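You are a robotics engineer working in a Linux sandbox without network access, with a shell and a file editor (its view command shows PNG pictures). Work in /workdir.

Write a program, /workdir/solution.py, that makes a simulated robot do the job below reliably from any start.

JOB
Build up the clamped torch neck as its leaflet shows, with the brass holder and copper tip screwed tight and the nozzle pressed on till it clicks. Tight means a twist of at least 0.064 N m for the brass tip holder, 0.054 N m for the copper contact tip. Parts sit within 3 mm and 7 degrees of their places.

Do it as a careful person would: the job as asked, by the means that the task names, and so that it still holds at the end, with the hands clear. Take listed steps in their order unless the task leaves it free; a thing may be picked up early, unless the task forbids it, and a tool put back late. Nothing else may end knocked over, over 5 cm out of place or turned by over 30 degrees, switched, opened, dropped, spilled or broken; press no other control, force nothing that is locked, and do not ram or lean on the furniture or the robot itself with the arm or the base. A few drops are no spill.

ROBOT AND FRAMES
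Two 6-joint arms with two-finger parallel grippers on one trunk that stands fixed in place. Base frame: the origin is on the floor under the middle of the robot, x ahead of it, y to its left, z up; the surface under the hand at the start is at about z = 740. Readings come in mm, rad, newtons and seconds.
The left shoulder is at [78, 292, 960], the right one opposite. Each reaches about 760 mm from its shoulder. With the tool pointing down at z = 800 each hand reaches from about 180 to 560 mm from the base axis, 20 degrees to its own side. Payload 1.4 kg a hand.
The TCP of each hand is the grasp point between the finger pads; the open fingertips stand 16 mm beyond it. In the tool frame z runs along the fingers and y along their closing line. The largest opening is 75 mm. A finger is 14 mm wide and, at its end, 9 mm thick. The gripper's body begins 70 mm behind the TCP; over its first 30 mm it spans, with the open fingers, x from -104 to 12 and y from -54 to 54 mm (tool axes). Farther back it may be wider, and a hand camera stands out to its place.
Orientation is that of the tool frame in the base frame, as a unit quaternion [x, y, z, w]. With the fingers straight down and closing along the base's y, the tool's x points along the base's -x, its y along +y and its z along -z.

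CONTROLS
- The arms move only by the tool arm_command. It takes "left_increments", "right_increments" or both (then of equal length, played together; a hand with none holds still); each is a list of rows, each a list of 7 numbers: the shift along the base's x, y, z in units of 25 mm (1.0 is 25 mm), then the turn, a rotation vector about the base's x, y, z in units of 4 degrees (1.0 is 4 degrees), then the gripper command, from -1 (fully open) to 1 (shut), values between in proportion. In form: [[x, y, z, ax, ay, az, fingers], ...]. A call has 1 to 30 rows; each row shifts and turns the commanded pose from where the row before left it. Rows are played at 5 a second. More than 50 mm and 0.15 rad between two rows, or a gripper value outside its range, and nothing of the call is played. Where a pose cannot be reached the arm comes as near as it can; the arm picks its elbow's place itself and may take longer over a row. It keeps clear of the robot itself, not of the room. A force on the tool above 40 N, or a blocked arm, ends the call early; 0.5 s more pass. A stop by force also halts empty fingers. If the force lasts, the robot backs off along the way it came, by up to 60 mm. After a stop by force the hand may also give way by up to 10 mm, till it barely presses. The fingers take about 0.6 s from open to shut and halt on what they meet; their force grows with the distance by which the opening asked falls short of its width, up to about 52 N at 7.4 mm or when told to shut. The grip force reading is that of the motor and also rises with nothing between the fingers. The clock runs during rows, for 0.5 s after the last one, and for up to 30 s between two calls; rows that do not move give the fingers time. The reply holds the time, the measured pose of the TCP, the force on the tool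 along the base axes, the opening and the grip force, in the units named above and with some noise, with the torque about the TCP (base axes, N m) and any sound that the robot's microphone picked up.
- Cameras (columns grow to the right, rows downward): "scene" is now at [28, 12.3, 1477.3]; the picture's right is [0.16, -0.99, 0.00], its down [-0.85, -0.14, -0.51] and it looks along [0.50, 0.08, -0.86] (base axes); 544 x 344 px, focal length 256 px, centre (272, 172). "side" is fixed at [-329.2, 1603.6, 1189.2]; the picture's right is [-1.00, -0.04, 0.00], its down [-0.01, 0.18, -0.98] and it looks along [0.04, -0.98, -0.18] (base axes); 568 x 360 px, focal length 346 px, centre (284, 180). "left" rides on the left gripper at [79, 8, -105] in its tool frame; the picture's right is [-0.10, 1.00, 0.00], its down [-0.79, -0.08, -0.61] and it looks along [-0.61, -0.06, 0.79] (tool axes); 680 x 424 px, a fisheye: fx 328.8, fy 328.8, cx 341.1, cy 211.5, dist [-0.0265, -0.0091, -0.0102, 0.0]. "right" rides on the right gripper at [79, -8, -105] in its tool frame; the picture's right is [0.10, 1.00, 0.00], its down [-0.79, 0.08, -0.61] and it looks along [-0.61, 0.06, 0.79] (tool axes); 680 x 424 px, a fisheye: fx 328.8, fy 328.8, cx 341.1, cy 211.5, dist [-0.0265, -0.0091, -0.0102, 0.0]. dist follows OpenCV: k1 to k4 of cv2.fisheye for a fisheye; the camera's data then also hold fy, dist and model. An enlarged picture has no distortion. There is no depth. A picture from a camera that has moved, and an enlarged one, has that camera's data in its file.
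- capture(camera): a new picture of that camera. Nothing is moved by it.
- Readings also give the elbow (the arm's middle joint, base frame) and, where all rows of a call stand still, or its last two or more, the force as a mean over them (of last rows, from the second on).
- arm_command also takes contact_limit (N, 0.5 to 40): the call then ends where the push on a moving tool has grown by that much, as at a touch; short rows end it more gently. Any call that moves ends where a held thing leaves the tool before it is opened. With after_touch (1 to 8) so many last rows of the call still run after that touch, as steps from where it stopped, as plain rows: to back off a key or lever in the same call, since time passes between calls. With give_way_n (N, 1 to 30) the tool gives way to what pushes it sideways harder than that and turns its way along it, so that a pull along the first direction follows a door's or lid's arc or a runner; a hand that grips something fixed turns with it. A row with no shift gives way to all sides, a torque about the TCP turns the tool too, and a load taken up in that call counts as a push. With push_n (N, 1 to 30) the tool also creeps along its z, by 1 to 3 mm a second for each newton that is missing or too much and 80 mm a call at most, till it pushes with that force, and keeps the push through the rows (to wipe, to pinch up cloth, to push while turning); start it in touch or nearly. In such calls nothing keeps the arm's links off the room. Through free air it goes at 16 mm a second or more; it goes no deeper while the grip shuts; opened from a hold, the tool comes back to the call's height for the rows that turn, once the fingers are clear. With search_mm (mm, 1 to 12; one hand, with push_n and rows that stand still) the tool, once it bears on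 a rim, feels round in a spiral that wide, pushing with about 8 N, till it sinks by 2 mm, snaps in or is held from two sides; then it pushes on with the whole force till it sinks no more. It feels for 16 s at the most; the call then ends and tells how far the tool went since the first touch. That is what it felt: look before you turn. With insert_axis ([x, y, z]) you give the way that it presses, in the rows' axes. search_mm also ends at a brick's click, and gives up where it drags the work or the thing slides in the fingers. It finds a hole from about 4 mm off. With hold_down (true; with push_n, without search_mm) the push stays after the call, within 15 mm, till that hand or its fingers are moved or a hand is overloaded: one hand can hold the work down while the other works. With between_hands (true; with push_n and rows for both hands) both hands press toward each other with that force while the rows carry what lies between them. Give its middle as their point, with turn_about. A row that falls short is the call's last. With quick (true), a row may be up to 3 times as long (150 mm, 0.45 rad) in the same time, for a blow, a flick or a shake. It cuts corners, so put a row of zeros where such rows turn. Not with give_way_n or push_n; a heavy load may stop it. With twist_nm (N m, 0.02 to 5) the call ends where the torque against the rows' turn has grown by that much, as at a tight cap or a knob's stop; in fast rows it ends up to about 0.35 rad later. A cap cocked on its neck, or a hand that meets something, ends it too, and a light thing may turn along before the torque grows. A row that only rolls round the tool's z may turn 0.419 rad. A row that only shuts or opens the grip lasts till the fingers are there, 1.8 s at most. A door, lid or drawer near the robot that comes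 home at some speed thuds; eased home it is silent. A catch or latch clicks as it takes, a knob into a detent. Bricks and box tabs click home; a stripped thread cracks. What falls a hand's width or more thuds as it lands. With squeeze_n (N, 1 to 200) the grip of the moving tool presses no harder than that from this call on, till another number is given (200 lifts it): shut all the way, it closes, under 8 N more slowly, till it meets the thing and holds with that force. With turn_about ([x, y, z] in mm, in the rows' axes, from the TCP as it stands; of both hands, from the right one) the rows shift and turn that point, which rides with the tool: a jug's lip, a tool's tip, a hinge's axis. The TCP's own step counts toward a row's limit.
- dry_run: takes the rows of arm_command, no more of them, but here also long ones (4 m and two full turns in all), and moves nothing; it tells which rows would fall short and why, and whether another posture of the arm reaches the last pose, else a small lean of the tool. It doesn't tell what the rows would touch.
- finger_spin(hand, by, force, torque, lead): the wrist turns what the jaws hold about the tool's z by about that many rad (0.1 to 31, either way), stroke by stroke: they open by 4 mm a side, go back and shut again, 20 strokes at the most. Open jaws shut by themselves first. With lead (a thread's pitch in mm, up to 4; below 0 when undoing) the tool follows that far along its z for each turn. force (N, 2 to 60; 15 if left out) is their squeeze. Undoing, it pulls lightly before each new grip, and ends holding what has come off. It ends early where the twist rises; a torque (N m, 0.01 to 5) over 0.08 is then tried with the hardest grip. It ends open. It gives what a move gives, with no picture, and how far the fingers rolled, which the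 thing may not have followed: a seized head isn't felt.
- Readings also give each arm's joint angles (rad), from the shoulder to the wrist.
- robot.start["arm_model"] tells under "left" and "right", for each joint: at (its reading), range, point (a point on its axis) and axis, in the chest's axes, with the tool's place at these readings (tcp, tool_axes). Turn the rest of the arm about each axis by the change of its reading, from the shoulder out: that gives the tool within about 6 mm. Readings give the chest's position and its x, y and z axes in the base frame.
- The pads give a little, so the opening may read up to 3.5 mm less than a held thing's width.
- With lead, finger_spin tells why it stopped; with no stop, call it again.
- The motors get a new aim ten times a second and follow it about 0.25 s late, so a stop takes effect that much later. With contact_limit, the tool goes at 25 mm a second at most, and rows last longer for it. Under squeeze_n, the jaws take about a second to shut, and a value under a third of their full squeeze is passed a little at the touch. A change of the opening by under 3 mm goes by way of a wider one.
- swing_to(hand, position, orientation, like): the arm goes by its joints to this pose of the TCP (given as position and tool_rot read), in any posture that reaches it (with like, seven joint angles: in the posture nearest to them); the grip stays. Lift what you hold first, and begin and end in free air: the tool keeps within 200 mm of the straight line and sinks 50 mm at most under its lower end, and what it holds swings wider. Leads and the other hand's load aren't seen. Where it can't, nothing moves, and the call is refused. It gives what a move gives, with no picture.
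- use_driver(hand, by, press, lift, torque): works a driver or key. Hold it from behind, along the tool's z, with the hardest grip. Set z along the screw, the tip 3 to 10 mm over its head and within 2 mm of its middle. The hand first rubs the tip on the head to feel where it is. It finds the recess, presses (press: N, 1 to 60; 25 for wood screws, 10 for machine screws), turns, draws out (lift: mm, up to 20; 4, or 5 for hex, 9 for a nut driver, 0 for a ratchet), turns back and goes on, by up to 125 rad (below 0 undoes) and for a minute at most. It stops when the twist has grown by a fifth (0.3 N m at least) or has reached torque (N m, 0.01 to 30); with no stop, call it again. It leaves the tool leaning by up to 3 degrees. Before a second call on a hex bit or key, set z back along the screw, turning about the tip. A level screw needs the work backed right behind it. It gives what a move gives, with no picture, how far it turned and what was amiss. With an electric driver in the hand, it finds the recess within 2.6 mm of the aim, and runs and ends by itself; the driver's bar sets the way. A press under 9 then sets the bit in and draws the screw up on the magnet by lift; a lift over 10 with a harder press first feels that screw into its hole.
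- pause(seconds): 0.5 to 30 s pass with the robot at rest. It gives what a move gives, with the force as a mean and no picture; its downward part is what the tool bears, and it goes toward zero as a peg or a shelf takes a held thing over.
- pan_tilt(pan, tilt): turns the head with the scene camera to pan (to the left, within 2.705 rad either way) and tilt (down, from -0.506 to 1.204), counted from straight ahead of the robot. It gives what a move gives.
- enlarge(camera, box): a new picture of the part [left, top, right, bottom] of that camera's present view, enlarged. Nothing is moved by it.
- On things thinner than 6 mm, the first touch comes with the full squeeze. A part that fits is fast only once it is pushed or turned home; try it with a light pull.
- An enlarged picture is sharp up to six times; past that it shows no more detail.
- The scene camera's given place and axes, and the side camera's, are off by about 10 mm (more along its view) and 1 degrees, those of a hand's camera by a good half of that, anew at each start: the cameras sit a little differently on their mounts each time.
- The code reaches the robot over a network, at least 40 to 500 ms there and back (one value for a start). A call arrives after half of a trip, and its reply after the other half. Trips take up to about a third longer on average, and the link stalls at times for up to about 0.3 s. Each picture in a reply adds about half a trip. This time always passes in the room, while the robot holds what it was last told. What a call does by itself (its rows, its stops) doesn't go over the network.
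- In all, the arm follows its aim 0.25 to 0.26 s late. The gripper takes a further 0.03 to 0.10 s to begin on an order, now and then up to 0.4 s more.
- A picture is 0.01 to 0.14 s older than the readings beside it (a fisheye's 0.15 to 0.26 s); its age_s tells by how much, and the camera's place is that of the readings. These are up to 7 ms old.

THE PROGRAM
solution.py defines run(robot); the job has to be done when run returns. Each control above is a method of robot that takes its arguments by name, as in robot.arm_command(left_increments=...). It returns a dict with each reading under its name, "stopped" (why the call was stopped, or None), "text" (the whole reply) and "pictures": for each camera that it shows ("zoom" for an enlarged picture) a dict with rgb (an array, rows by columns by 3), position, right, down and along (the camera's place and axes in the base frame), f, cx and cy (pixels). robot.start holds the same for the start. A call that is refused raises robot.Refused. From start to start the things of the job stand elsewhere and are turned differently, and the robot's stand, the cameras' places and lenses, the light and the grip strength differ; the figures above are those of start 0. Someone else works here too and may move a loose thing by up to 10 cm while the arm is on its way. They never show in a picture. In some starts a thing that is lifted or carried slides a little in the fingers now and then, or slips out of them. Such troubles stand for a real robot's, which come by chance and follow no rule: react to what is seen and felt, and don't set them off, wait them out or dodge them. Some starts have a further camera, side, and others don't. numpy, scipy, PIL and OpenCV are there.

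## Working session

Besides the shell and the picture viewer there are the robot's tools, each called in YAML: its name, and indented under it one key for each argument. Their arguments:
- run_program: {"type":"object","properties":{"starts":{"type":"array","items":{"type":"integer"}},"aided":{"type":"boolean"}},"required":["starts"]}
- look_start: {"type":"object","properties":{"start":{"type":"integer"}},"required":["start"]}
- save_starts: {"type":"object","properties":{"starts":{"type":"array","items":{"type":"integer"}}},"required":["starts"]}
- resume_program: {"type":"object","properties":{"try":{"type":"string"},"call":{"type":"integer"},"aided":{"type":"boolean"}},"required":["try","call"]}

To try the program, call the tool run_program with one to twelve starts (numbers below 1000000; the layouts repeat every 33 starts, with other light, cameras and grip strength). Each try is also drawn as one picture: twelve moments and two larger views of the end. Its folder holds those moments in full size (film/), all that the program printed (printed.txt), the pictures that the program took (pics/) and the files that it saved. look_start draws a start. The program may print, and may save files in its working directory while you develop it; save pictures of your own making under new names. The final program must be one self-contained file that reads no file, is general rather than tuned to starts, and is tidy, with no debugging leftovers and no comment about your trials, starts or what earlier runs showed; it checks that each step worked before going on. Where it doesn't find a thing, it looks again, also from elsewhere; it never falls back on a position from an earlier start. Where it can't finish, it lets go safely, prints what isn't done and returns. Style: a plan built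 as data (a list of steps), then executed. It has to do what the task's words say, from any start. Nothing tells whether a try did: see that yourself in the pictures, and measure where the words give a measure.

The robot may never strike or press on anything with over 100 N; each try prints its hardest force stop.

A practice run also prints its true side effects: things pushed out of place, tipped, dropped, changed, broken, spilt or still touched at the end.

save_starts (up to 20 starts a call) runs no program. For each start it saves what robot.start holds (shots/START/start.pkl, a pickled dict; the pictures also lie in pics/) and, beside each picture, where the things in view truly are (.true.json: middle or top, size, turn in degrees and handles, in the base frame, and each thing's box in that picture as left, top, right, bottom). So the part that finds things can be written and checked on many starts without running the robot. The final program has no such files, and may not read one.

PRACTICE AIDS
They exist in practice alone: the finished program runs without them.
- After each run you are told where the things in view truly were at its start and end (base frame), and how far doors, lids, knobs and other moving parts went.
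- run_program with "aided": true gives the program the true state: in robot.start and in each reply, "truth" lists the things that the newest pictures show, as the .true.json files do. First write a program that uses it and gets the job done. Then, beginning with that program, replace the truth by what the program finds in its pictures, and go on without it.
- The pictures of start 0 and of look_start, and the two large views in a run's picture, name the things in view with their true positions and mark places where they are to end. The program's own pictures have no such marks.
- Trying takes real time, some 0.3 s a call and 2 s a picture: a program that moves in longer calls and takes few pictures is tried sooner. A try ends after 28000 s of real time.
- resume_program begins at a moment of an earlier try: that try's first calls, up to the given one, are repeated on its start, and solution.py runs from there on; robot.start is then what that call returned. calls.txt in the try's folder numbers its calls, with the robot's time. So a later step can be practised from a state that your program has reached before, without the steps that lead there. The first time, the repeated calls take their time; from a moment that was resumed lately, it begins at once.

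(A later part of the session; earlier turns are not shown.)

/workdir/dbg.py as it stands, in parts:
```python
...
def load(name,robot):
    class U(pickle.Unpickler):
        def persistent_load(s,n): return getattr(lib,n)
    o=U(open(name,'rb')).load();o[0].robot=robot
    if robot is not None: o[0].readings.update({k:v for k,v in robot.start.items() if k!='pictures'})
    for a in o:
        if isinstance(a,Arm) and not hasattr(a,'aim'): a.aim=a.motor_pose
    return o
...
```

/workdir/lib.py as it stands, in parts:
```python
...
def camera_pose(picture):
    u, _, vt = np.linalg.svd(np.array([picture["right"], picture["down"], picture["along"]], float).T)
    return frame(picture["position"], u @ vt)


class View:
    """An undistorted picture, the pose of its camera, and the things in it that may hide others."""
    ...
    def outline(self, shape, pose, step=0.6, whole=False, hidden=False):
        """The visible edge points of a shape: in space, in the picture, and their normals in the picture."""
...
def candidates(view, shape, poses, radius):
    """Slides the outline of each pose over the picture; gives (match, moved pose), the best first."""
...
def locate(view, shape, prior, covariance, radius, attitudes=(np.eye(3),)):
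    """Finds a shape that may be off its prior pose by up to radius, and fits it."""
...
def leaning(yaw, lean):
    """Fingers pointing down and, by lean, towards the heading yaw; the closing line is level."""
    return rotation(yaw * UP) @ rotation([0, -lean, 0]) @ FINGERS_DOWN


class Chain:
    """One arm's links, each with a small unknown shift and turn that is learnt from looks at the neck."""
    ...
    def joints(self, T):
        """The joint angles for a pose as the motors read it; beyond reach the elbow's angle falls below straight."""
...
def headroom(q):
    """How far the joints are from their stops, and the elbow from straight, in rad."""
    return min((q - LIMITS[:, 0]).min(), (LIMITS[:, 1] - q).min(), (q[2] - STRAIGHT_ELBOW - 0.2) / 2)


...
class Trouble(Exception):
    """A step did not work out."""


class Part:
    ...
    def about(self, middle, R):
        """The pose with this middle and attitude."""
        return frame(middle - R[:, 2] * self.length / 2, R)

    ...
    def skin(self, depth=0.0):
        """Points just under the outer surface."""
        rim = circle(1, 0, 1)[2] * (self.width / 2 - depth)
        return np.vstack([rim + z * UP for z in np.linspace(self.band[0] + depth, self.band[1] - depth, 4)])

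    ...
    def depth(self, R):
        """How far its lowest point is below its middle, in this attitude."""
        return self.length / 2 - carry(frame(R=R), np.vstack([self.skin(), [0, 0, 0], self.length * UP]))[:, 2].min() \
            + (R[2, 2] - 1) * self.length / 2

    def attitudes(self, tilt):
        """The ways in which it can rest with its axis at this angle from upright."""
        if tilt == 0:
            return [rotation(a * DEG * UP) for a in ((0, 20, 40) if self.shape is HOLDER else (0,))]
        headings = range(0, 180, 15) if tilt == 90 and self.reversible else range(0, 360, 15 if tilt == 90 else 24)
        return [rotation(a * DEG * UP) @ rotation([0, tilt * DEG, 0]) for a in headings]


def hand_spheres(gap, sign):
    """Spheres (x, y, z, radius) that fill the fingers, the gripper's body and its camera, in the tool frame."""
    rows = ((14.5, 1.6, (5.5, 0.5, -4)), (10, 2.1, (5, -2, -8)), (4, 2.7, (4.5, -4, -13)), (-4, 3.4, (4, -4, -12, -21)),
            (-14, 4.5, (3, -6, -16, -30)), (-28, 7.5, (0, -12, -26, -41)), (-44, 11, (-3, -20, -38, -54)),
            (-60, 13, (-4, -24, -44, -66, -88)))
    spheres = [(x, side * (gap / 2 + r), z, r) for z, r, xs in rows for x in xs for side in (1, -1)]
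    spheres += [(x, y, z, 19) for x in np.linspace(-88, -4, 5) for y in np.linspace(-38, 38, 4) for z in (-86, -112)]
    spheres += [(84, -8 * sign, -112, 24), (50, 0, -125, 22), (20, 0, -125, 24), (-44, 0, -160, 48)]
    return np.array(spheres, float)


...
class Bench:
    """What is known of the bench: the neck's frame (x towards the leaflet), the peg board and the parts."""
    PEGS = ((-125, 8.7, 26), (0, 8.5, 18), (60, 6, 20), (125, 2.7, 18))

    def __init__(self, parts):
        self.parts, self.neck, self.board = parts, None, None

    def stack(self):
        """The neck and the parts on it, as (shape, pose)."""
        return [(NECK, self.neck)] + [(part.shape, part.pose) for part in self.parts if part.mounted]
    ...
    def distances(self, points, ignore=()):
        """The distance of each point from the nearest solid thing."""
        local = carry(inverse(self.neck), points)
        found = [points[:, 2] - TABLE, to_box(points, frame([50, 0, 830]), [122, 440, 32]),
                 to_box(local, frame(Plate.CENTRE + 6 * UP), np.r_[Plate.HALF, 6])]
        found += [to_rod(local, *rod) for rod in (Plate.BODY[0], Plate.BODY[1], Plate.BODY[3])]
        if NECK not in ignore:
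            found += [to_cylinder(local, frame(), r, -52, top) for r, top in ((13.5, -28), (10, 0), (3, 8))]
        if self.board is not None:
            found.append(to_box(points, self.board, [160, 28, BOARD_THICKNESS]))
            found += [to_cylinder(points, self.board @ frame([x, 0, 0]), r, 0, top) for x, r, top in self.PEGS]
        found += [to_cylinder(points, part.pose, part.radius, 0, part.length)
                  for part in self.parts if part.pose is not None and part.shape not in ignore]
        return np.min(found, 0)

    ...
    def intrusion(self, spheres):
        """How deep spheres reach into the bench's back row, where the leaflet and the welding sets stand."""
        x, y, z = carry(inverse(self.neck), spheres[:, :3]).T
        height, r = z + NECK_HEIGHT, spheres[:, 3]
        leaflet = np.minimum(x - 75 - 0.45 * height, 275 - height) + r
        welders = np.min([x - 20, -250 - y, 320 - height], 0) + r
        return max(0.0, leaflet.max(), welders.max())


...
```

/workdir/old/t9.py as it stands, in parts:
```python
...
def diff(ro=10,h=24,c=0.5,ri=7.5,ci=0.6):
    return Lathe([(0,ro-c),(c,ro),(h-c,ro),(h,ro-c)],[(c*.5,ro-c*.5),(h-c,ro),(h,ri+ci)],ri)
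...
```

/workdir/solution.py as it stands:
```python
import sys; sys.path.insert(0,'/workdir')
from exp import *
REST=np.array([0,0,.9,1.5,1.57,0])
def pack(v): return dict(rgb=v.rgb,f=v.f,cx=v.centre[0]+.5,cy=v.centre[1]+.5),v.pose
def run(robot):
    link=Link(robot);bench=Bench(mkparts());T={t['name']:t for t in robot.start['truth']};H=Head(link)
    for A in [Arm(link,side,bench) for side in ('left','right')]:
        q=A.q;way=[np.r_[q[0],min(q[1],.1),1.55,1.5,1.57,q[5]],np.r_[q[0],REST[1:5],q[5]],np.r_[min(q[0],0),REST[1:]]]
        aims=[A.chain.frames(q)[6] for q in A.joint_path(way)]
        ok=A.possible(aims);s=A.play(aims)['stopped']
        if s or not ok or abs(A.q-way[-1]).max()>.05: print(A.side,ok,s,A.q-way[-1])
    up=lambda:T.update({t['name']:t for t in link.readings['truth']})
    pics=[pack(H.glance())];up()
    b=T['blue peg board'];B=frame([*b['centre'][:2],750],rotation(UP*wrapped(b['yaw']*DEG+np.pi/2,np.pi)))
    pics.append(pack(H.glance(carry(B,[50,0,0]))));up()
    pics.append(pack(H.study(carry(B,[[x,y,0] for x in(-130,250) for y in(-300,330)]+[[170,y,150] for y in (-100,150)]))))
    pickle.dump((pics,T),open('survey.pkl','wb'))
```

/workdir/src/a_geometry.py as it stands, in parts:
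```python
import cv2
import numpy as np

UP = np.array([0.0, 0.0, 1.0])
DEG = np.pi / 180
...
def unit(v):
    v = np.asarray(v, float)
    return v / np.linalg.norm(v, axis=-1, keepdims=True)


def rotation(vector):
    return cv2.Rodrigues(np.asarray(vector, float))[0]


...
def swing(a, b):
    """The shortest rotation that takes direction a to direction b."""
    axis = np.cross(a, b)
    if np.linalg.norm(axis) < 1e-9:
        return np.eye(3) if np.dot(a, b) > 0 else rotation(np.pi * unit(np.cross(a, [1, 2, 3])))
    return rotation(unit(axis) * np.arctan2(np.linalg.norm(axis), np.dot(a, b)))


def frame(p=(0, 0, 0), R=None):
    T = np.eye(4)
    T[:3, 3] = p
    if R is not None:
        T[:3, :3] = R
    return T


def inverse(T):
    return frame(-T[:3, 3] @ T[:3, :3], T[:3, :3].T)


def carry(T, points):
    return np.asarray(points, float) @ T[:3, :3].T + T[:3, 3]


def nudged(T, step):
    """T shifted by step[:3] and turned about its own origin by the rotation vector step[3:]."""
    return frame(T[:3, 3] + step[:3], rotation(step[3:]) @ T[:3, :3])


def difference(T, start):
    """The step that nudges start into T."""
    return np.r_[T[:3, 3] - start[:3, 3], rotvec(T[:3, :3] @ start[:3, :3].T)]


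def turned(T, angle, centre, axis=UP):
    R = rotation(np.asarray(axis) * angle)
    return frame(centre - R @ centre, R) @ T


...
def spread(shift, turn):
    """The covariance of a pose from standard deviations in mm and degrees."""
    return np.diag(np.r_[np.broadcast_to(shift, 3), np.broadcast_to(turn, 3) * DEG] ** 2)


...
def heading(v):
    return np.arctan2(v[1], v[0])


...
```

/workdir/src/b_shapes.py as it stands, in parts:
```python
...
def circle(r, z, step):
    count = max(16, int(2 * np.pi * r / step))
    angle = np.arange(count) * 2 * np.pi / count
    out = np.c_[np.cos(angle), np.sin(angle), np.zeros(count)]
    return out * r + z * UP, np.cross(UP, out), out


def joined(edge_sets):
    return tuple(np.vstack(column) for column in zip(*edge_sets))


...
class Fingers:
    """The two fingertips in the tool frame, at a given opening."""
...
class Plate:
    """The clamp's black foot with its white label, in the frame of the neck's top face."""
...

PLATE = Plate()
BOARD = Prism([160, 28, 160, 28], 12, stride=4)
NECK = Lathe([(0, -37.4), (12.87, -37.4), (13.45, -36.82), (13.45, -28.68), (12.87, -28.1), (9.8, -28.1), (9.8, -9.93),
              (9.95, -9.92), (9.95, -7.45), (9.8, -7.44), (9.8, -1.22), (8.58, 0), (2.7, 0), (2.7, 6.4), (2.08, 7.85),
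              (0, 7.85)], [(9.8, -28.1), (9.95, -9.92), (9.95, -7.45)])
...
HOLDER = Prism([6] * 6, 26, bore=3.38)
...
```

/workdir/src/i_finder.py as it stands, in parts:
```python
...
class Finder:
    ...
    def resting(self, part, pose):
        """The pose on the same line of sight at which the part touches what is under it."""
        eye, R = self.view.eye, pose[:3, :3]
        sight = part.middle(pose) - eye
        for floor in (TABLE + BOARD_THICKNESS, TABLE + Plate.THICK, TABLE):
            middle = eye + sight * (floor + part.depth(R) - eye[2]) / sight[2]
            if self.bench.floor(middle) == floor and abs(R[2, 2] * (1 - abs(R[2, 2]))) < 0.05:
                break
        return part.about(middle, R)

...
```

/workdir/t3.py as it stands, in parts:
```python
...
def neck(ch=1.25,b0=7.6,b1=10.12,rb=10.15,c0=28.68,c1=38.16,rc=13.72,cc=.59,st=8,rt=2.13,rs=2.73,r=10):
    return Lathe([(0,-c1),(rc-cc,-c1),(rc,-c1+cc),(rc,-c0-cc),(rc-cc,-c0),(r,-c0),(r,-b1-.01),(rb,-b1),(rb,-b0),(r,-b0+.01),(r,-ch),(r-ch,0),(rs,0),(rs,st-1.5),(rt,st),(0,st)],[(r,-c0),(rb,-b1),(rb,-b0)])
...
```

```bash
cd /workdir && for r in 017 022 026; do echo "== $r"; cat runs/${r}_start0/solution.py | cut -c1-220 | head -32; done; head -30 runs/017_start0/printed.txt | cut -c1-200
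```

```text
== 017
import sys; sys.path.insert(0,'/workdir')
from exp import *
def run(robot):
  try:
    link=Link(robot);bench=Bench(mkparts());bench.neck=frame([556.5,-24,883.5]);from_truth(link,bench)
    A=Arm(link,'right',bench);B=Arm(link,'left',bench)
    B.travel(PARKED)
    learn=Arm.learn
    def spy(self,view,fit):
        print('sight',dd(fit.pose,bench.neck),round(fit.score,2),fit.count);IMS.append(draw(view,[(NECK,fit.pose)]));learn(self,view,fit)
    Arm.learn=spy
    calibrate(A,True)
    Arm.learn=learn
    A.open(40);print(A.find_fingers(),dd(A.fingers,frame()))
    save('s1.pkl',link,bench,A,B)
    ring=bench.parts[0]
    pick(A,ring,40*DEG,0.8,15)
    A.travel(at(A,0,22,8));sight(A);see_hold(A)
    A.line(at(A,-2,14,15));sight(A);see_hold(A)
    save('s2.pkl',link,bench,A,B)
    keys=[(-2,6,15),(-2,-1,15),(.3,-2.5,15),(1,-4,14),(.8,-6,7),(.4,-8,3)]
    for bias,side in [(0,0),(1.5,0),(-1.5,0),(0,1),(0,-1),(0,2),(0,-2),(-3,0),(3,0),(0,0)]:
        A.line(at(A,-2+bias,6,15,0,side),3);a=foot(A)
        A.follow(path(A,keys,0,side,bias));b=foot(A)
        print(bias,side,a,b,'IN' if b[2]<-5 else '',A.read('force'),link.readings['stopped'])
        A.follow(path(A,[keys[-1],(0,3,3),keys[0]],0,side,bias))
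        see_hold(A);IMS.pop()
  finally: done(5)
== 022
import sys; sys.path.insert(0,'/workdir')
from exp import *
def run(robot):
  try:
    link,bench,A,B=load('/workdir/runs/019_start0/s3.pkl',robot)
    ring,holder,diff,tip,noz=bench.parts
    A.aim=A.motor_pose;A.opening=22;A.load=None
    holder.pose=frame(bench.neck[:3,3],rotation(UP*29*DEG));holder.mounted=True
    A.line(A.pose@frame([0,0,-35]))
    pick(A,diff,45*DEG,4,60)
    A.travel(at(A,0,38,5));sight(A);see_hold(A)
    A.line(at(A,-2,32,15));sight(A);see_hold(A)
    save('s4.pkl',link,bench,A,B)
    z0=26;keys=[(-2,z0+5,15),(-2,z0-.7,15),(-.3,z0-2,15),(.7,z0-3.2,13),(.6,z0-5,6),(.3,z0-8,2)]
    capture(A,keys,[(0,0),(1.5,0),(-1.5,0),(0,1),(0,-1),(0,2),(0,-2),(-3,0),(3,0)],z0-5)
    A.follow(path(A,keys+[(0,z0-13,0)]));print(foot(A))
    A.line(at(A,0,.5,0),3);print(foot(A),A.read('force'))
    A.open(36);diff.pose=bench.neck.copy();diff.mounted=True;A.load=None
    A.line(A.pose@frame([0,0,-35]))
    v,f=see(A,diff,diff.pose,spread(1.5,2),3);print('diff',dd(f.pose,diff.pose),f.score,tr(link,diff));sight(A)
    pick(A,tip,45*DEG,11,60)
    A.travel(at(A,0,42,0,30*DEG));sight(A);see_hold(A)
    A.line(at(A,0,31,0,30*DEG));sight(A);see_hold(A)
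    save('s5.pkl',link,bench,A,B)
  finally: done(6)
== 026
import sys; sys.path.insert(0,'/workdir')
from exp import *
def run(robot):
  try:
    link,bench,A,B=load('/workdir/runs/025_start0/s6.pkl',robot)
    ring,holder,diff,tip,noz=bench.parts
    A.aim=nudged(A.aim,np.r_[0,0,-3.,0,0,0])
    keys=[(-2.5,4,10),(-2.5,-1.2,10),(-.5,-2.5,10),(1.5,-3.5,9),(1,-6.5,4),(.3,-9,1)]
    capture(A,keys,24,[(0,0),(2,0),(-2,0),(0,1.5),(0,-1.5),(3.5,0)],-5)
    for k in range(3):
        e,b=attempt(A,keys+[(0,-13,0)],24);print(b)
        if b[2]<16: break
    else: return
    for z in [6,3,0,-3]+list(range(-6,-44,-2)):
        A.line(at(A,0,z,0),1);print(z,foot(A),A.read('force'),link.readings['stopped'] or '',extra(link) or '')
        if extra(link) or link.readings['stopped'] or A.read('force')[2]>25: break
    see_hold(A)
    A.line(at(A,0,-16,0),3);print(foot(A),A.read('force'))
    A.open(45);noz.pose=raised(bench.neck,-16);noz.mounted=True;A.load=None
    A.line(A.pose@frame([0,0,-35]))
    for turn in (0,40,-40):
        A.travel(facing(bench.neck[:3,3]+10*UP,outward(A,bench.neck[:3,3])+turn*DEG,45*DEG,50))
        v,f=see(A,noz,noz.pose,spread(1.5,2),3);print('noz',dd(f.pose,noz.pose),f.score,tr(link,noz));sight(A)
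  finally: done(4)
sight [ -0.97  -4.44 -18.7   -2.69   3.7    1.96] 0.96 780
sight [ 3.46  2.57  0.45  0.14 -0.37  0.05] 0.91 753
sight [-2.11  2.65  2.48  0.42 -0.04 -0.05] 0.95 441
sight [ 2.13  0.54  3.01  0.01 -0.29  0.03] 0.91 439
sight [-1.13 -0.52  0.28 -0.16 -0.39  0.07] 0.88 442
sight [ 0.79  0.48  0.52  0.25 -0.19 -0.03] 0.88 442
sight [ 2.08  1.26  0.57  0.52 -0.15 -0.09] 0.84 441
0.8693318809009002 [-1.39  3.89  7.01  0.06  0.13 -0.  ]
SAVED s1.pkl time 47.8
grasp (np.float64(7.419730371230367), np.float64(0.4157052810778864)) [405.02  93.31 757.56] z[36.63 -3.85] yaw 174.0
seen [1.34 0.54 1.2  0.2  0.17 0.  ] 0.9414758269720102
grasp (np.float64(8.615740748461258), np.float64(0.4105277212254923)) [406.36  93.85 758.75] z[36.63 -3.85] yaw 174.0
seen [ 0.87  1.6   1.83  0.28  0.08 -0.  ] 0.870751432857393
miss [-1.44 -1.67  0.64 -0.16  0.14  0.19]
miss [-0.83 -0.43  0.02 -0.4   0.16 -0.04]
gap 27.9 14.2 [0.3 1.4 1.1] [ 2.32  3.35  0.7   0.65 -0.72  0.01]
hold change [ 2.36 -0.67 -0.76  0.66  0.65 -0.7 ] score 0.83 320 mid [410.74  98.77 748.99] tilt [-0.1  -0.23] truth ([409.0, 96.0, 746.0], -137.0, 0, [740.0, 752.0])
hold change [ 0.44 -0.1  -0.62 -0.09  0.14 -0.08] score 0.94 324 mid [412.27 101.64 767.08] tilt [-0.22 -0.87] truth ([411.0, 99.0, 763.0], -137.0, 1, [757.0, 769.0])
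neck [ 0.82 -0.39 -0.72  0.03 -0.07  0.  ] 0.82 438
hold change [ 0.2  -0.03 -0.28 -0.09  0.06 -0.14] score 0.96 324 mid [556.89 -21.   911.97] tilt [-6.79 -4.67] truth ([556.0, -22.0, 911.0], -102.0, 8, [902.0, 920.0])
neck [-0.11  0.79  1.18  0.22 -0.25 -0.  ] 0.88 429
hold change [-0.09  0.03  0.15 -0.15 -0.01 -0.15] score 0.95 323 mid [555.04 -23.24 901.7 ] tilt [-12.67  -8.01] truth ([554.0, -25.0, 900.0], -101.0, 15, [889.0, 911.0])
SAVED s2.pkl time 77.5
0 0 [  0.74   1.81   6.16 -15.14  -0.79] [ 1.13  1.32 -9.62 -2.97 -0.55] IN [-0.1 -1.7  1.1] None
hold change [ 0.14  0.02 -0.15 -0.15  1.59  0.09] score 0.87 323 mid [555.03 -23.01 892.34] tilt [-11.26  -7.35] truth ([554.0, -25.0, 891.0], -102.0, 14, [880.0, 902.0])
1.5 0 [  1.85   1.32   2.93 -14.62  -0.89] [ 8.13  1.85 -2.18 -4.41 -0.58]  [-8.8 -5.1  5.1] None
hold change [-1.44  0.08 -2.47  1.35  1.94 -1.28] score 0.24 315 mid [555.71 -22.11 895.6 ] tilt [-11.65  -5.44] truth ([555.0, -24.0, 892.0], -104.0, 5, [884.0, 899.0])
-1.5 0 [ -0.42   1.66   2.81 -14.65  -0.67] [  0.54   1.87 -10.2   -2.73  -0.77] IN [-6.7 -3.9  0.6] None
hold change [ 0.24 -0.82 -0.33 -0.47 -0.11  0.38] score 0.28 318 mid [554.28 -24.09 892.93] tilt [-12.37  -8.52] truth ([554.0, -26.0, 889.0], -104.0, 7, [881.0, 897.0])
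0 1 [  2.03   2.77   5.48 -15.05  -0.98] [ 7.42  3.03  0.12 -4.62 -0.7 ]  [-6.3 -3.9  7.5] None
```

```bash
cd /workdir && mkdir -p old && cp -r src old/src_c4a && python - <<'E'
s=open('src/b_shapes.py').read()
s=s.replace('''PLATE = Plate()
''','''class Stack:
    """Shapes fixed to one another, as (shape, pose); only the edges of the first few may count."""

    def __init__(self, members, shown=None):
        self.members, self.shown = [(shape, pose, inverse(pose)) for shape, pose in members], shown

    def hides(self, points, eye, skip=None):
        return np.any([shape.hides(carry(back, points), carry(back, eye)) & (shape is not skip)
                       for shape, _, back in self.members], 0)

    def edges(self, eye, step):
        found = []
        for shape, pose, back in self.members[:self.shown]:
            points, directions = shape.edges(carry(back, eye), step)
            points, directions = carry(pose, points), directions @ pose[:3, :3].T
            seen = ~self.hides(points, eye, shape) if len(self.members) > 1 else slice(None)
            found.append((points[seen], directions[seen]))
        return joined(found)


PLATE = Plate()
''')
open('src/b_shapes.py','w').write(s)
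s=open('src/a_geometry.py').read()
s=s.replace("import cv2\nimport numpy as np\n","from dataclasses import dataclass\nfrom itertools import product\n\nimport cv2\nimport numpy as np\n")
open('src/a_geometry.py','w').write(s)
E
cat > src/e_bench.py <<'E'


# ---------------------------------------------------------------- the parts, the bench, and what a hand must keep clear of

TABLE, NECK_HEIGHT = 740.0, 143.0


class Trouble(Exception):
    """A step did not work out."""


@dataclass(eq=False)
class Part:
    """A part of the torch. Its frame sits in the middle of its foot, with z along its axis."""
    name: str
    shape: object
    width: float
    length: float
    band: tuple         # the stretch of its length that has the full width
    low: float          # how far over its foot the fingertips grip it best
    tint: tuple         # log(red / green) and log(green / blue) against the table's grey
    reversible: bool
    mouth: float        # where its foot meets what it goes on; this and the next are heights over the neck's top face
    loose: float        # where it comes to rest by its own weight
    seat: float         # where it ends
    way: tuple          # how its foot goes on, as (mm forwards, mm over the mouth, degrees leaning back)
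    pose: np.ndarray = None     # where it was last seen; None while it is held or lost
    mounted: bool = False

    @property
    def radius(self):
        return self.width / 2 / (np.cos(30 * DEG) if self.shape is HOLDER else 1)

    def middle(self, pose):
        return carry(pose, [0, 0, self.length / 2])

    def about(self, middle, R):
        """The pose with this middle and attitude."""
        return frame(middle - R[:, 2] * self.length / 2, R)

    def ends(self, pose):
        return carry(pose, [[0, 0, 0], [0, 0, self.length]])

    def skin(self, depth=0.0):
        """Points just under the outer surface."""
        rim = circle(1, 0, 1)[2] * (self.width / 2 - depth)
        return np.vstack([rim + z * UP for z in np.linspace(self.band[0] + depth, self.band[1] - depth, 4)])

    def spheres(self):
        size = min(self.radius, self.length / 2, 6.0)
        rim = circle(1, 0, 1)[2][::2] * (self.radius - size)
        heights = np.linspace(size, self.length - size, int(self.length / 10) + 2)
        return np.array([np.r_[p + z * UP, size] for z in heights for p in rim])

    def depth(self, R):
        """How far its lowest point is below its middle, in this attitude."""
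        return -((np.vstack([self.skin(), self.ends(frame())]) - self.length / 2 * UP) @ R[2]).min()

    def spins(self):
        """Turns about its axis that change its outline."""
        return [rotation(a * DEG * UP) for a in ((0, 20, -20) if self.shape is HOLDER else (0,))]

    def attitudes(self, tilt):
        """The ways in which it can rest with its axis at this angle from upright."""
        if tilt in (0, 180):
            return [rotation([tilt * DEG, 0, 0]) @ R for R in self.spins()]
        headings = range(0, 180 if tilt == 90 and self.reversible else 360, 15 if tilt == 90 else 24)
        return [rotation(a * DEG * UP) @ rotation([0, tilt * DEG, 0]) for a in headings]


def hand_spheres(gap, sign):
    """Spheres (x, y, z, radius) that fill the fingers, the gripper's body and its camera, in the tool frame."""
    spheres = []
    for z, r in ((14.5, 1.6), (11, 2), (7, 2.4), (2, 2.9), (-4, 3.4), (-12, 4.3), (-22, 6.2), (-34, 8.5), (-47, 11), (-60, 13)):
        far = -88 if z == -60 else 1.03 * z - 21.5 + 1.4 * r
        spheres += [(x, side * (gap / 2 + r), z, r) for x in np.linspace(7 - r, far, 4) for side in (1, -1)]
    spheres += [(x, y, z, 19) for x in np.linspace(-88, -4, 5) for y in np.linspace(-38, 38, 4) for z in (-86, -112)]
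    spheres += [(84, -8 * sign, -112, 24), (55, -4 * sign, -122, 18), (25, 0, -125, 22), (-44, 0, -160, 48)]
    return np.array(spheres, float)


def placed(spheres, pose):
    return np.c_[carry(pose, spheres[:, :3]), spheres[:, 3]]


def outside(beyond):
    return np.linalg.norm(np.maximum(beyond, 0), axis=1) + np.minimum(beyond.max(1), 0)


def to_box(points, middle, half):
    return outside(abs(points - middle) - half)


def to_cylinder(points, radius, low, high):
    x, y, z = points.T
    return outside(np.c_[np.hypot(x, y) - radius, np.maximum(low - z, z - high)])


def to_rod(points, a, b, radius):
    a, along = np.array(a), np.subtract(b, a)
    nearest = a + np.clip((points - a) @ along / (along @ along), 0, 1)[:, None] * along
    return np.linalg.norm(points - nearest, axis=1) - radius


class Bench:
    """What is known of the bench: the neck's frame (x towards the leaflet), the peg board and the parts."""
    PEGS = ((-125, 8.7, 26), (0, 8.5, 18), (60, 6, 20), (125, 2.7, 18))
    STAND = ((50, 0, 830), (122, 440, 32))
    LEADS = ((-120, -700, -143), (125, 394, 22))

    def __init__(self, parts):
        self.parts, self.neck, self.board = parts, None, None

    @property
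    def top(self):
        return self.neck[:3, 3]

    def spots(self, xs, ys):
        """Points on the table, from distances behind the neck and to its left."""
        return carry(self.neck, [[x, y, -NECK_HEIGHT] for x in xs for y in ys])

    def stack(self, shown=None):
        """The neck with the parts that are on it."""
        return Stack([(NECK, frame())] + [(part.shape, inverse(self.neck) @ part.pose)
                                          for part in self.parts if part.mounted], shown)

    def scenery(self, neck=True):
        """Everything known that can hide something, as (shape, pose)."""
        things = [(PLATE, self.neck), (NECK, self.neck)] * neck + [(BOARD, self.board)]
        things += [(part.shape, part.pose) for part in self.parts if neck or not part.mounted]
        return [thing for thing in things if thing[1] is not None]

    def floor(self, point, R):
        """The height of what a part stands on that has its middle over this point; a leaning one reaches the table."""
        if 0.1 < abs(R[2, 2]) < 0.97:
            return TABLE
        if self.board is not None and (abs(carry(inverse(self.board), point)[:2]) < BOARD.limits[:2]).all():
            return TABLE + BOARD.length
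        return TABLE + Plate.THICK * (abs(carry(inverse(self.neck), point) - Plate.CENTRE)[:2] < Plate.HALF).all()

    def distances(self, points, ignore=()):
        """The distance of each point from the nearest solid thing."""
        local = carry(inverse(self.neck), points)
        found = [to_box(points, *self.STAND), to_box(local, *self.LEADS),
                 to_box(local, Plate.CENTRE + 5 * UP, np.r_[Plate.HALF, 5])]
        found += [to_rod(local, *rod) for rod in (Plate.BODY[0], Plate.BODY[1], Plate.BODY[3])]
        if NECK not in ignore:
            found += [to_cylinder(local, r, -52, top) for r, top in ((13.5, -28), (10, 0), (3, 8))]
        if self.board is not None:
            local = carry(inverse(self.board), points)
            found.append(to_box(local, 0, BOARD.limits[[0, 1, 4]]))
            found += [to_cylinder(local - [x, 0, 0], r, 0, top) for x, r, top in self.PEGS]
        found += [to_cylinder(carry(inverse(part.pose), points), part.radius, 0, part.length)
                  for part in self.parts if part.pose is not None and part.shape not in ignore]
        return np.minimum(np.min(found, 0) - 0.8, points[:, 2] - TABLE)

    def clearance(self, spheres, ignore=()):
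        return (self.distances(spheres[:, :3], ignore) - spheres[:, 3]).min()

    def intrusion(self, spheres):
        """How deep spheres reach into the bench's back row, where the leaflet and the welding sets stand."""
        x, y, z = carry(inverse(self.neck), spheres[:, :3]).T
        height, r = z + NECK_HEIGHT, spheres[:, 3]
        leaflet = np.min([x - 35 - 0.45 * height, 275 - height, 240 - y], 0) + r
        welders = np.min([x - 20, -240 - y, 320 - height], 0) + r
        return max(0.0, leaflet.max(), welders.max())
E
cat > src/f_arm.py <<'E'


# ---------------------------------------------------------------- one arm with its hand and camera

RAISED = np.array([0.0, 0.0, 0.9, 1.5, 1.57, 0.0])
WIDE_OPEN, FULL_SQUEEZE = 75.0, 60.0


def quaternion_matrix(quaternion):
    x, y, z, w = unit(quaternion)
    cross = np.array([[0, -z, y], [z, 0, -x], [-y, x, 0]])
    return np.eye(3) + 2 * w * cross + 2 * cross @ cross


class Link:
    """The robot's controls, keeping the newest readings."""

    def __init__(self, robot):
        self.robot, self.readings = robot, dict(robot.start)

    def call(self, control, **arguments):
        try:
            reply = getattr(self.robot, control)(**arguments)
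        except self.robot.Refused as refusal:
            raise Trouble(f"{control} was refused: {refusal}") from None
        self.readings.update(reply)
        return reply


class Arm:
    """Moves the point between the fingers to true poses, and takes pictures whose true poses are known."""

    def __init__(self, link, side, bench):
        self.link, self.side, self.bench, self.chain = link, side, bench, Chain(side)
        self.lens = link.readings["pictures"][side]
        self.mount = inverse(self.motor_pose) @ camera_pose(self.lens)
        self.fingers = frame()          # the fingers' true frame in the tool frame, as the camera sees them
        self.slack = 0.0                # which side of its play the shoulder is on, -1 to 1
        self.shift = np.zeros(3)        # what the last look added to the learnt link errors
        self.lag = np.zeros(3)          # how far from the pose asked the motors come to rest
        self.asked = self.motor_pose    # the pose last asked of the motors
        self.opening = WIDE_OPEN        # the opening asked for
        self.sightings, self.uncertainty, self.calibrated = [], None, False
        self.load, self.hold = None, None   # the part in the hand and its pose in the fingers' frame

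    def read(self, name):
        return np.array(self.link.readings[f"{self.side}_{name}"], float)

    @property
    def q(self):
        return np.delete(self.read("joint angles"), 2)

    @property
    def gap(self):
        return float(self.read("finger_gap"))

    @property
    def motor_pose(self):
        return frame(self.read("position"), quaternion_matrix(self.read("tool_rot")))

    @property
    def correction(self):
        return frame(self.shift) @ self.chain.correction(self.q, self.slack)

    @property
    def pose(self):
        return self.correction @ self.motor_pose @ self.fingers

    @property
    def aim(self):
        """The true pose that the hand is meant to have."""
        return self.correction @ frame(self.lag) @ self.asked @ self.fingers

    def solve(self, pose, slack=0.0, rounds=4):
        return self.chain.solve(frame(-self.shift) @ pose @ inverse(self.fingers), slack, rounds)

    def reach(self, *poses):
        return min(headroom(self.solve(pose, rounds=1)[0]) for pose in poses)

    def outward(self, point):
        return heading(point - self.chain.shoulder)

    # -- moving

    def rows(self, aims):
        steps = [difference(b, a) for a, b in zip([self.asked] + aims, aims)]
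        grip = float(np.clip(1 - 2 * self.opening / WIDE_OPEN, -1, 1))
        return [[*map(float, step[:3] / 25), *map(float, step[3:] / (4 * DEG)), grip] for step in steps]

    def play(self, aims, trim=0.0, **options):
        """Sends the motors through these poses, a row each; trim is how much of the final miss to make up for."""
        aims = [frame(-self.lag) @ aim for aim in aims]
        rows, shoulder = self.rows(aims), [self.q[0]] + [self.chain.joints(aim)[0] for aim in aims[:-1]]
        for first in range(0, len(rows), 30):
            reply = self.link.call("arm_command", **{f"{self.side}_increments": rows[first:first + 30]}, **options)
            if reply["stopped"] or "out of reach" in reply["text"]:
                self.asked = self.motor_pose
                raise Trouble(f"the {self.side} arm stopped short: {reply['stopped'] or 'out of reach'}")
        for turn in np.diff(shoulder + [self.q[0]]):
            self.slack = float(np.clip(self.slack + turn / SHOULDER_PLAY, -1, 1))
        self.asked = aims[-1]
        self.lag = np.clip(self.lag + trim * (difference(self.motor_pose, self.asked)[:3] - self.lag), -12, 12)
        return reply

    def follow(self, poses, trim=0.0):
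        aims, slack, shoulder = [], self.slack, self.q[0]
        for pose in poses:
            turn = self.solve(pose, slack)[0][0] - shoulder
            slack, shoulder = float(np.clip(slack + turn / SHOULDER_PLAY, -1, 1)), shoulder + turn
            aims.append(self.solve(pose, slack)[1])
        return self.play(aims, trim)

    def line(self, goal, step=12.0, trim=0.0):
        start = self.aim
        way = difference(goal, start)
        count = int(max(np.linalg.norm(way[:3]) / step, np.linalg.norm(way[3:]) / 0.1)) + 1
        return self.follow([nudged(start, way * k / count) for k in range(1, count + 1)], trim)

    def settle(self, goal, step, tolerance=0.9):
        """Goes to a pose in free air and nudges the hand till the readings put it there."""
        for _ in range(4):
            self.line(goal, step, trim=0.5)
            if np.linalg.norm(difference(goal, self.pose)[:3]) < tolerance:
                return

    def open(self, opening):
        self.opening, self.load = min(opening, WIDE_OPEN), None
        self.play([frame(self.lag) @ self.asked] * 3)

    def shut(self, squeeze):
        self.opening = 0.0
        self.play([frame(self.lag) @ self.asked] * 6, squeeze_n=squeeze)

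    def holds(self, part):
        return part.width - 4.5 < self.gap < 2 * part.radius + 1.5

    def joint_path(self, corners):
        path = []
        for a, b in zip([self.q] + corners, corners):
            count = int(max(abs(b - a).max() / 0.09, abs((b - a)[:3]).sum() / 0.065, abs((b - a)[1:4].sum()) / 0.08)) + 1
            path += [a + (b - a) * k / count for k in range(1, count + 1)]
        return path

    def risk(self, path, margin):
        """How much closer than its ends allow, or than the margin, a path brings forearm, hand and load to things."""
        carried = hand_spheres(max(self.gap, self.opening), self.chain.sign)
        if self.load is not None:
            carried = np.vstack([carried, placed(self.load.spheres(), self.hold)])
        room, depth = [], []
        for q in [self.q] + path:
            frames = self.chain.frames(q, self.chain.errors)
            forearm = np.c_[np.linspace(frames[2][:3, 3], frames[3][:3, 3], 5), np.full(5, 50)]
            body = np.vstack([placed(carried, frame(self.shift) @ frames[6] @ self.fingers), forearm])
            room.append(self.bench.clearance(body))
            depth.append(self.bench.intrusion(body))
        rank = np.arange(len(room))
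        wanted = np.minimum(margin, np.minimum(room[0] + 2 * rank, room[-1] + 2 * rank[::-1]))
        return max((wanted - room).max(), max(depth) - max(depth[0], depth[-1]))

    def travel(self, goal, margin=24.0):
        """Goes to a pose, or to six joint angles, by a way that is clear of everything known."""
        end = self.solve(goal)[0] if np.ndim(goal) == 2 else goal
        if headroom(end) < 0:
            raise Trouble(f"the {self.side} arm cannot reach there")
        ways, random = [[end]], np.random.default_rng(len(self.sightings))
        for lift in (0.12, 0.25, 0.45):
            above = [q - lift * np.array([0, 1, 0, -0.6, 0, 0]) for q in (self.q, end)]
            ways += [[above[0], end], [above[1], end], above + [end]]
        ways += [[q + random.normal([0, -0.2, 0, 0, 0, 0], [0, 0.2, 0.2, 0.25, 0.15, 0.2]) for q in (self.q, end)] + [end]
                 for _ in range(60)]
        furthest_back = min(-0.35, self.q[1], end[1])
        for way in ways:
            path = self.joint_path(way)
            if all(headroom(q) >= 0 and q[1] >= furthest_back for q in way) and self.risk(path, margin) < 1.0:
                aims = [self.chain.frames(q)[6] for q in path]
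                if self.possible(aims):
                    self.play(aims, trim=0.5)
                    return
        raise Trouble(f"there is no clear way for the {self.side} arm")

    def possible(self, aims):
        """Whether the robot expects to get through these poses without meeting itself."""
        stride = -(-len(aims) // 30)
        rows = self.rows(aims[::-1][::stride][::-1])
        return "fall short" not in self.link.call("dry_run", **{f"{self.side}_increments": rows})["text"]

    def rise(self):
        """From where it starts, lifts the arm out of the head's view; it never swings outwards past straight ahead."""
        q = self.q
        corners = [np.r_[q[0], min(q[1], 0.1), 1.55, RAISED[3:5], q[5]], np.r_[q[0], RAISED[1:5], q[5]],
                   np.r_[min(q[0], 0), RAISED[1:]]]
        self.play([self.chain.frames(q)[6] for q in self.joint_path(corners)])

    def rest(self):
        if abs(self.q - RAISED)[1:].max() > 0.1:
            self.travel(RAISED)

    # -- looking

    def look(self, points, margin, neck=True):
        """An enlarged picture round these points, with the fingers and the known things as blockers."""
        local = carry(inverse(self.correction @ self.motor_pose @ self.mount), points)
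        aside = np.linalg.norm(local[:, :2], axis=1, keepdims=True)
        angle = np.minimum(np.arctan2(aside, local[:, 2:]), 1.3)
        bent = angle * (1 + sum(k * angle ** (2 * n + 2) for n, k in enumerate(self.lens["dist"])))
        pixels = [self.lens["cx"], self.lens["cy"]] + self.lens["f"] * bent * local[:, :2] / aside
        size = np.array(self.lens["rgb"].shape[1::-1])
        pad = margin * self.lens["f"] / np.linalg.norm(local.mean(0))
        side = np.minimum(np.maximum(np.ptp(pixels, axis=0) + 2 * pad, size / 6), size)
        corner = np.clip((pixels.min(0) + pixels.max(0) - side) / 2, 0, size - side)
        box = [int(n) for n in (*corner, *(corner + side))]
        picture = self.link.call("enlarge", camera=self.side, box=box)["pictures"]["zoom"]
        view = View(picture, self.correction @ camera_pose(picture), self.bench.scenery(neck))
        view.hand = view.pose @ inverse(self.mount) @ self.fingers
        view.blockers.append((Fingers(self.gap), view.hand))
        if self.load is not None:
            view.blockers.append((self.load.shape, view.hand @ self.hold))
        return view

    def find_fingers(self):
        """Measures where the fingertips are from the camera; gives whether they were seen."""
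        view = self.look(carry(self.pose, [[0, s * (self.gap / 2 + 8), z] for s in (1, -1) for z in (16, -25)]), 14)
        view.blockers = []
        fit = locate(view, Fingers(self.gap), view.hand, spread(6, 0.3), 14)
        if fit.score > 0.6:
            self.fingers = self.fingers @ inverse(view.hand) @ fit.pose
        return fit.score > 0.6

    def learn(self, view, fit):
        """Takes in a sighting of the neck and solves for the link errors anew."""
        noise = np.linalg.inv(fit.information + np.linalg.inv(spread(50, 30))) + spread(0.45, 0.18)
        on_tool = self.mount @ inverse(view.pose) @ fit.pose
        self.sightings.append((self.q - [SHOULDER_PLAY * self.slack, 0, 0, 0, 0, 0], on_tool, np.linalg.inv(noise)))
        chain, stiffness = self.chain, np.diag(self.chain.doubt.ravel() ** -2.0)
        for attempt in range(4):
            normal, pull = stiffness.copy(), -stiffness @ chain.errors.ravel()
            for q, seen_on_tool, weight in self.sightings:
                seen = chain.frames(q, chain.errors)[6] @ seen_on_tool
                miss, slopes = difference(self.bench.neck, seen), chain.slopes(q, seen[:3, 3])
                weight = weight / (1 + (miss @ weight @ miss / 15 if attempt > 1 else 0))
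                normal, pull = normal + slopes.T @ weight @ slopes, pull + slopes.T @ weight @ miss
            chain.errors = chain.errors + np.linalg.solve(normal, pull).reshape(7, 6)
        self.uncertainty = np.linalg.inv(normal)
        self.shift = self.shift + self.bench.top - (self.correction @ self.motor_pose @ on_tool)[:3, 3]
E
cat > src/g_calibrate.py <<'E'


# ---------------------------------------------------------------- what a hand's camera measures

SEEN = 0.58     # the share of a shape's edges that must show


def facing(point, yaw, lean, back):
    """A hand pose whose camera sees the point between the fingertips, this far beyond them."""
    R = leaning(yaw, lean)
    return frame(point - back * R @ unit([-79, 0, 105]), R)


def sight_neck(arm, with_plate=False):
    """Looks at the neck and learns from it; gives whether it was seen."""
    bench, doubt = arm.bench, spread(30, 4)
    if arm.sightings:
        slopes = arm.chain.slopes(arm.q, bench.top)
        doubt = 4 * slopes @ arm.uncertainty @ slopes.T + spread(1.2, 0.4)
    radius, arm.shift = min(60.0, 3 + 1.5 * np.sqrt(np.diag(doubt)[:3].max())), np.zeros(3)
    close, bare = arm.look(carry(bench.neck, [[0, 0, 8], [0, 0, -38]]), radius + 14, neck=False), bench.stack(shown=1)
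    fit = locate(close, bench.stack() if radius > 10 else bare, bench.neck, doubt, radius)
    if fit.score < SEEN:
        return False
    if with_plate:
        wide = arm.look(carry(fit.pose, Plate.CENTRE + [[0, 95, 0], [0, -95, 0]]), 50, neck=False)
        top = fit.pose[:3, 3]
        turns = [turned(fit.pose, angle * DEG, top) for angle in range(-8, 9, 2)]
        starts = [frame(top, swing(moved[:3, :3] @ Plate.CENTRE, carry(moved, Plate.CENTRE) - top) @ moved[:3, :3])
                  for _, moved in candidates(wide, PLATE, turns, 14)[:3]]
        both = [Fit([(close, bare), (wide, PLATE)], bench.neck, doubt, start) for start in starts]
        fit = max([fit] + both, key=lambda found: (found is not fit and found.score > 0.7) + found.score)
    arm.learn(close, fit)
    return True


def calibrate(arm):
    """Learns an arm's errors from looks at the neck, first from afar and then from the postures of the work."""
    top, fingers_seen = arm.bench.top, False
    far = [(0, 15, 130), (35, 10, 110), (-35, 10, 110), (0, 30, 80), (20, 25, 170), (-20, 25, 170)]
    near = [(30, 40, 30), (-30, 40, 30), (-55, 55, 30), (0, 50, 30), (55, 55, 30)]
    arm.opening = 40.0
    for look in far + near:
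        turn, lean, back = look
        if (look in far) != (len(arm.sightings) < 4) and not (look in near and len(arm.sightings) == 3):
            continue
        aim = top + (0 if look in far else 45) * UP
        poses = [facing(aim, arm.outward(top) + turn * DEG, lean * DEG, back + more) for more in (0, 25, 50, 90, 140, 200)]
        spheres = hand_spheres(arm.opening, arm.chain.sign)
        poses = [pose for pose in poses if arm.reach(pose) > 0.08 and arm.bench.clearance(placed(spheres, pose)) > 25]
        if poses:
            arm.travel(poses[0], 24 if arm.sightings else 60)
            sight_neck(arm, look in far)
            fingers_seen = fingers_seen or arm.find_fingers()
    if len(arm.sightings) < 3 or not fingers_seen:
        raise Trouble(f"the {arm.side} hand's camera does not find the neck and its own fingers")
    arm.calibrated = True


def see_part(arm, part, pose, radius, tilt=1.2):
    """Fits a part that is within radius of a pose; if it looks odd, it may also be well tilted from there."""
    view = arm.look(part.ends(pose), radius + part.radius + 3)
    yaw = tilt if abs(pose[2, 2]) > 0.97 and part.shape is not HOLDER else 10
    fit = locate(view, part.shape, pose, spread(0.5 * radius, [tilt, tilt, yaw]), radius, part.spins())
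    if fit.score < 0.75:
        tilts = [rotation(10 * DEG * axis) @ R for axis in circle(1, 0, 1)[2][::4] for R in part.spins()]
        other = locate(view, part.shape, pose, spread(radius, 10), radius + 4, tilts + part.spins())
        fit = other if other.score > fit.score + 0.1 else fit
    fit.in_hand = inverse(view.hand) @ fit.pose
    return fit


def measure_hold(arm):
    """Checks that the hand still has its part, and measures how it lies between the fingers."""
    part = arm.load
    if not arm.holds(part):
        raise Trouble(f"the {part.name} is no longer between the fingers")
    for radius, tilt in ((3, 2.5), (12, 8)):
        fit = see_part(arm, part, arm.pose @ arm.hold, radius, tilt)
        if fit.score > (0.7 if radius == 3 else SEEN):
            arm.hold = fit.in_hand
            return
    raise Trouble(f"the {part.name} cannot be made out between the fingers")


def sight_loose(arm, part, radius):
    """Looks at a loose part and lines the hand's frame up with it."""
    leaning_over = 0.1 < abs(part.pose[2, 2]) < 0.97
    fit = see_part(arm, part, part.pose, radius, 5 if leaning_over else 1.2)
    if fit.score < SEEN:
        raise Trouble(f"the {part.name} is not where it was")
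    middle, R = part.middle(part.pose), fit.pose[:3, :3]
    if middle[2] < TABLE + 70:
        middle[2] = arm.bench.floor(middle, R) + part.depth(R)
    arm.shift = arm.shift + middle - part.middle(fit.pose)
    part.pose = part.about(middle, R)
E
python - <<'E'
s=open('/workdir/src/i_finder.py').read()
s=s.replace("for floor in (TABLE + BOARD_THICKNESS, TABLE + Plate.THICK, TABLE):","for floor in (TABLE + BOARD.length, TABLE + Plate.THICK, TABLE):")
s=s.replace("if self.bench.floor(middle) == floor and abs(R[2, 2] * (1 - abs(R[2, 2]))) < 0.05:","if self.bench.floor(middle, R) == floor:")
open('/workdir/src/i_finder.py','w').write(s)
s=open('/workdir/src/h_survey.py').read().replace("BOARD_THICKNESS","BOARD.length");open('/workdir/src/h_survey.py','w').write(s)
E
```

```text
(no output)
```

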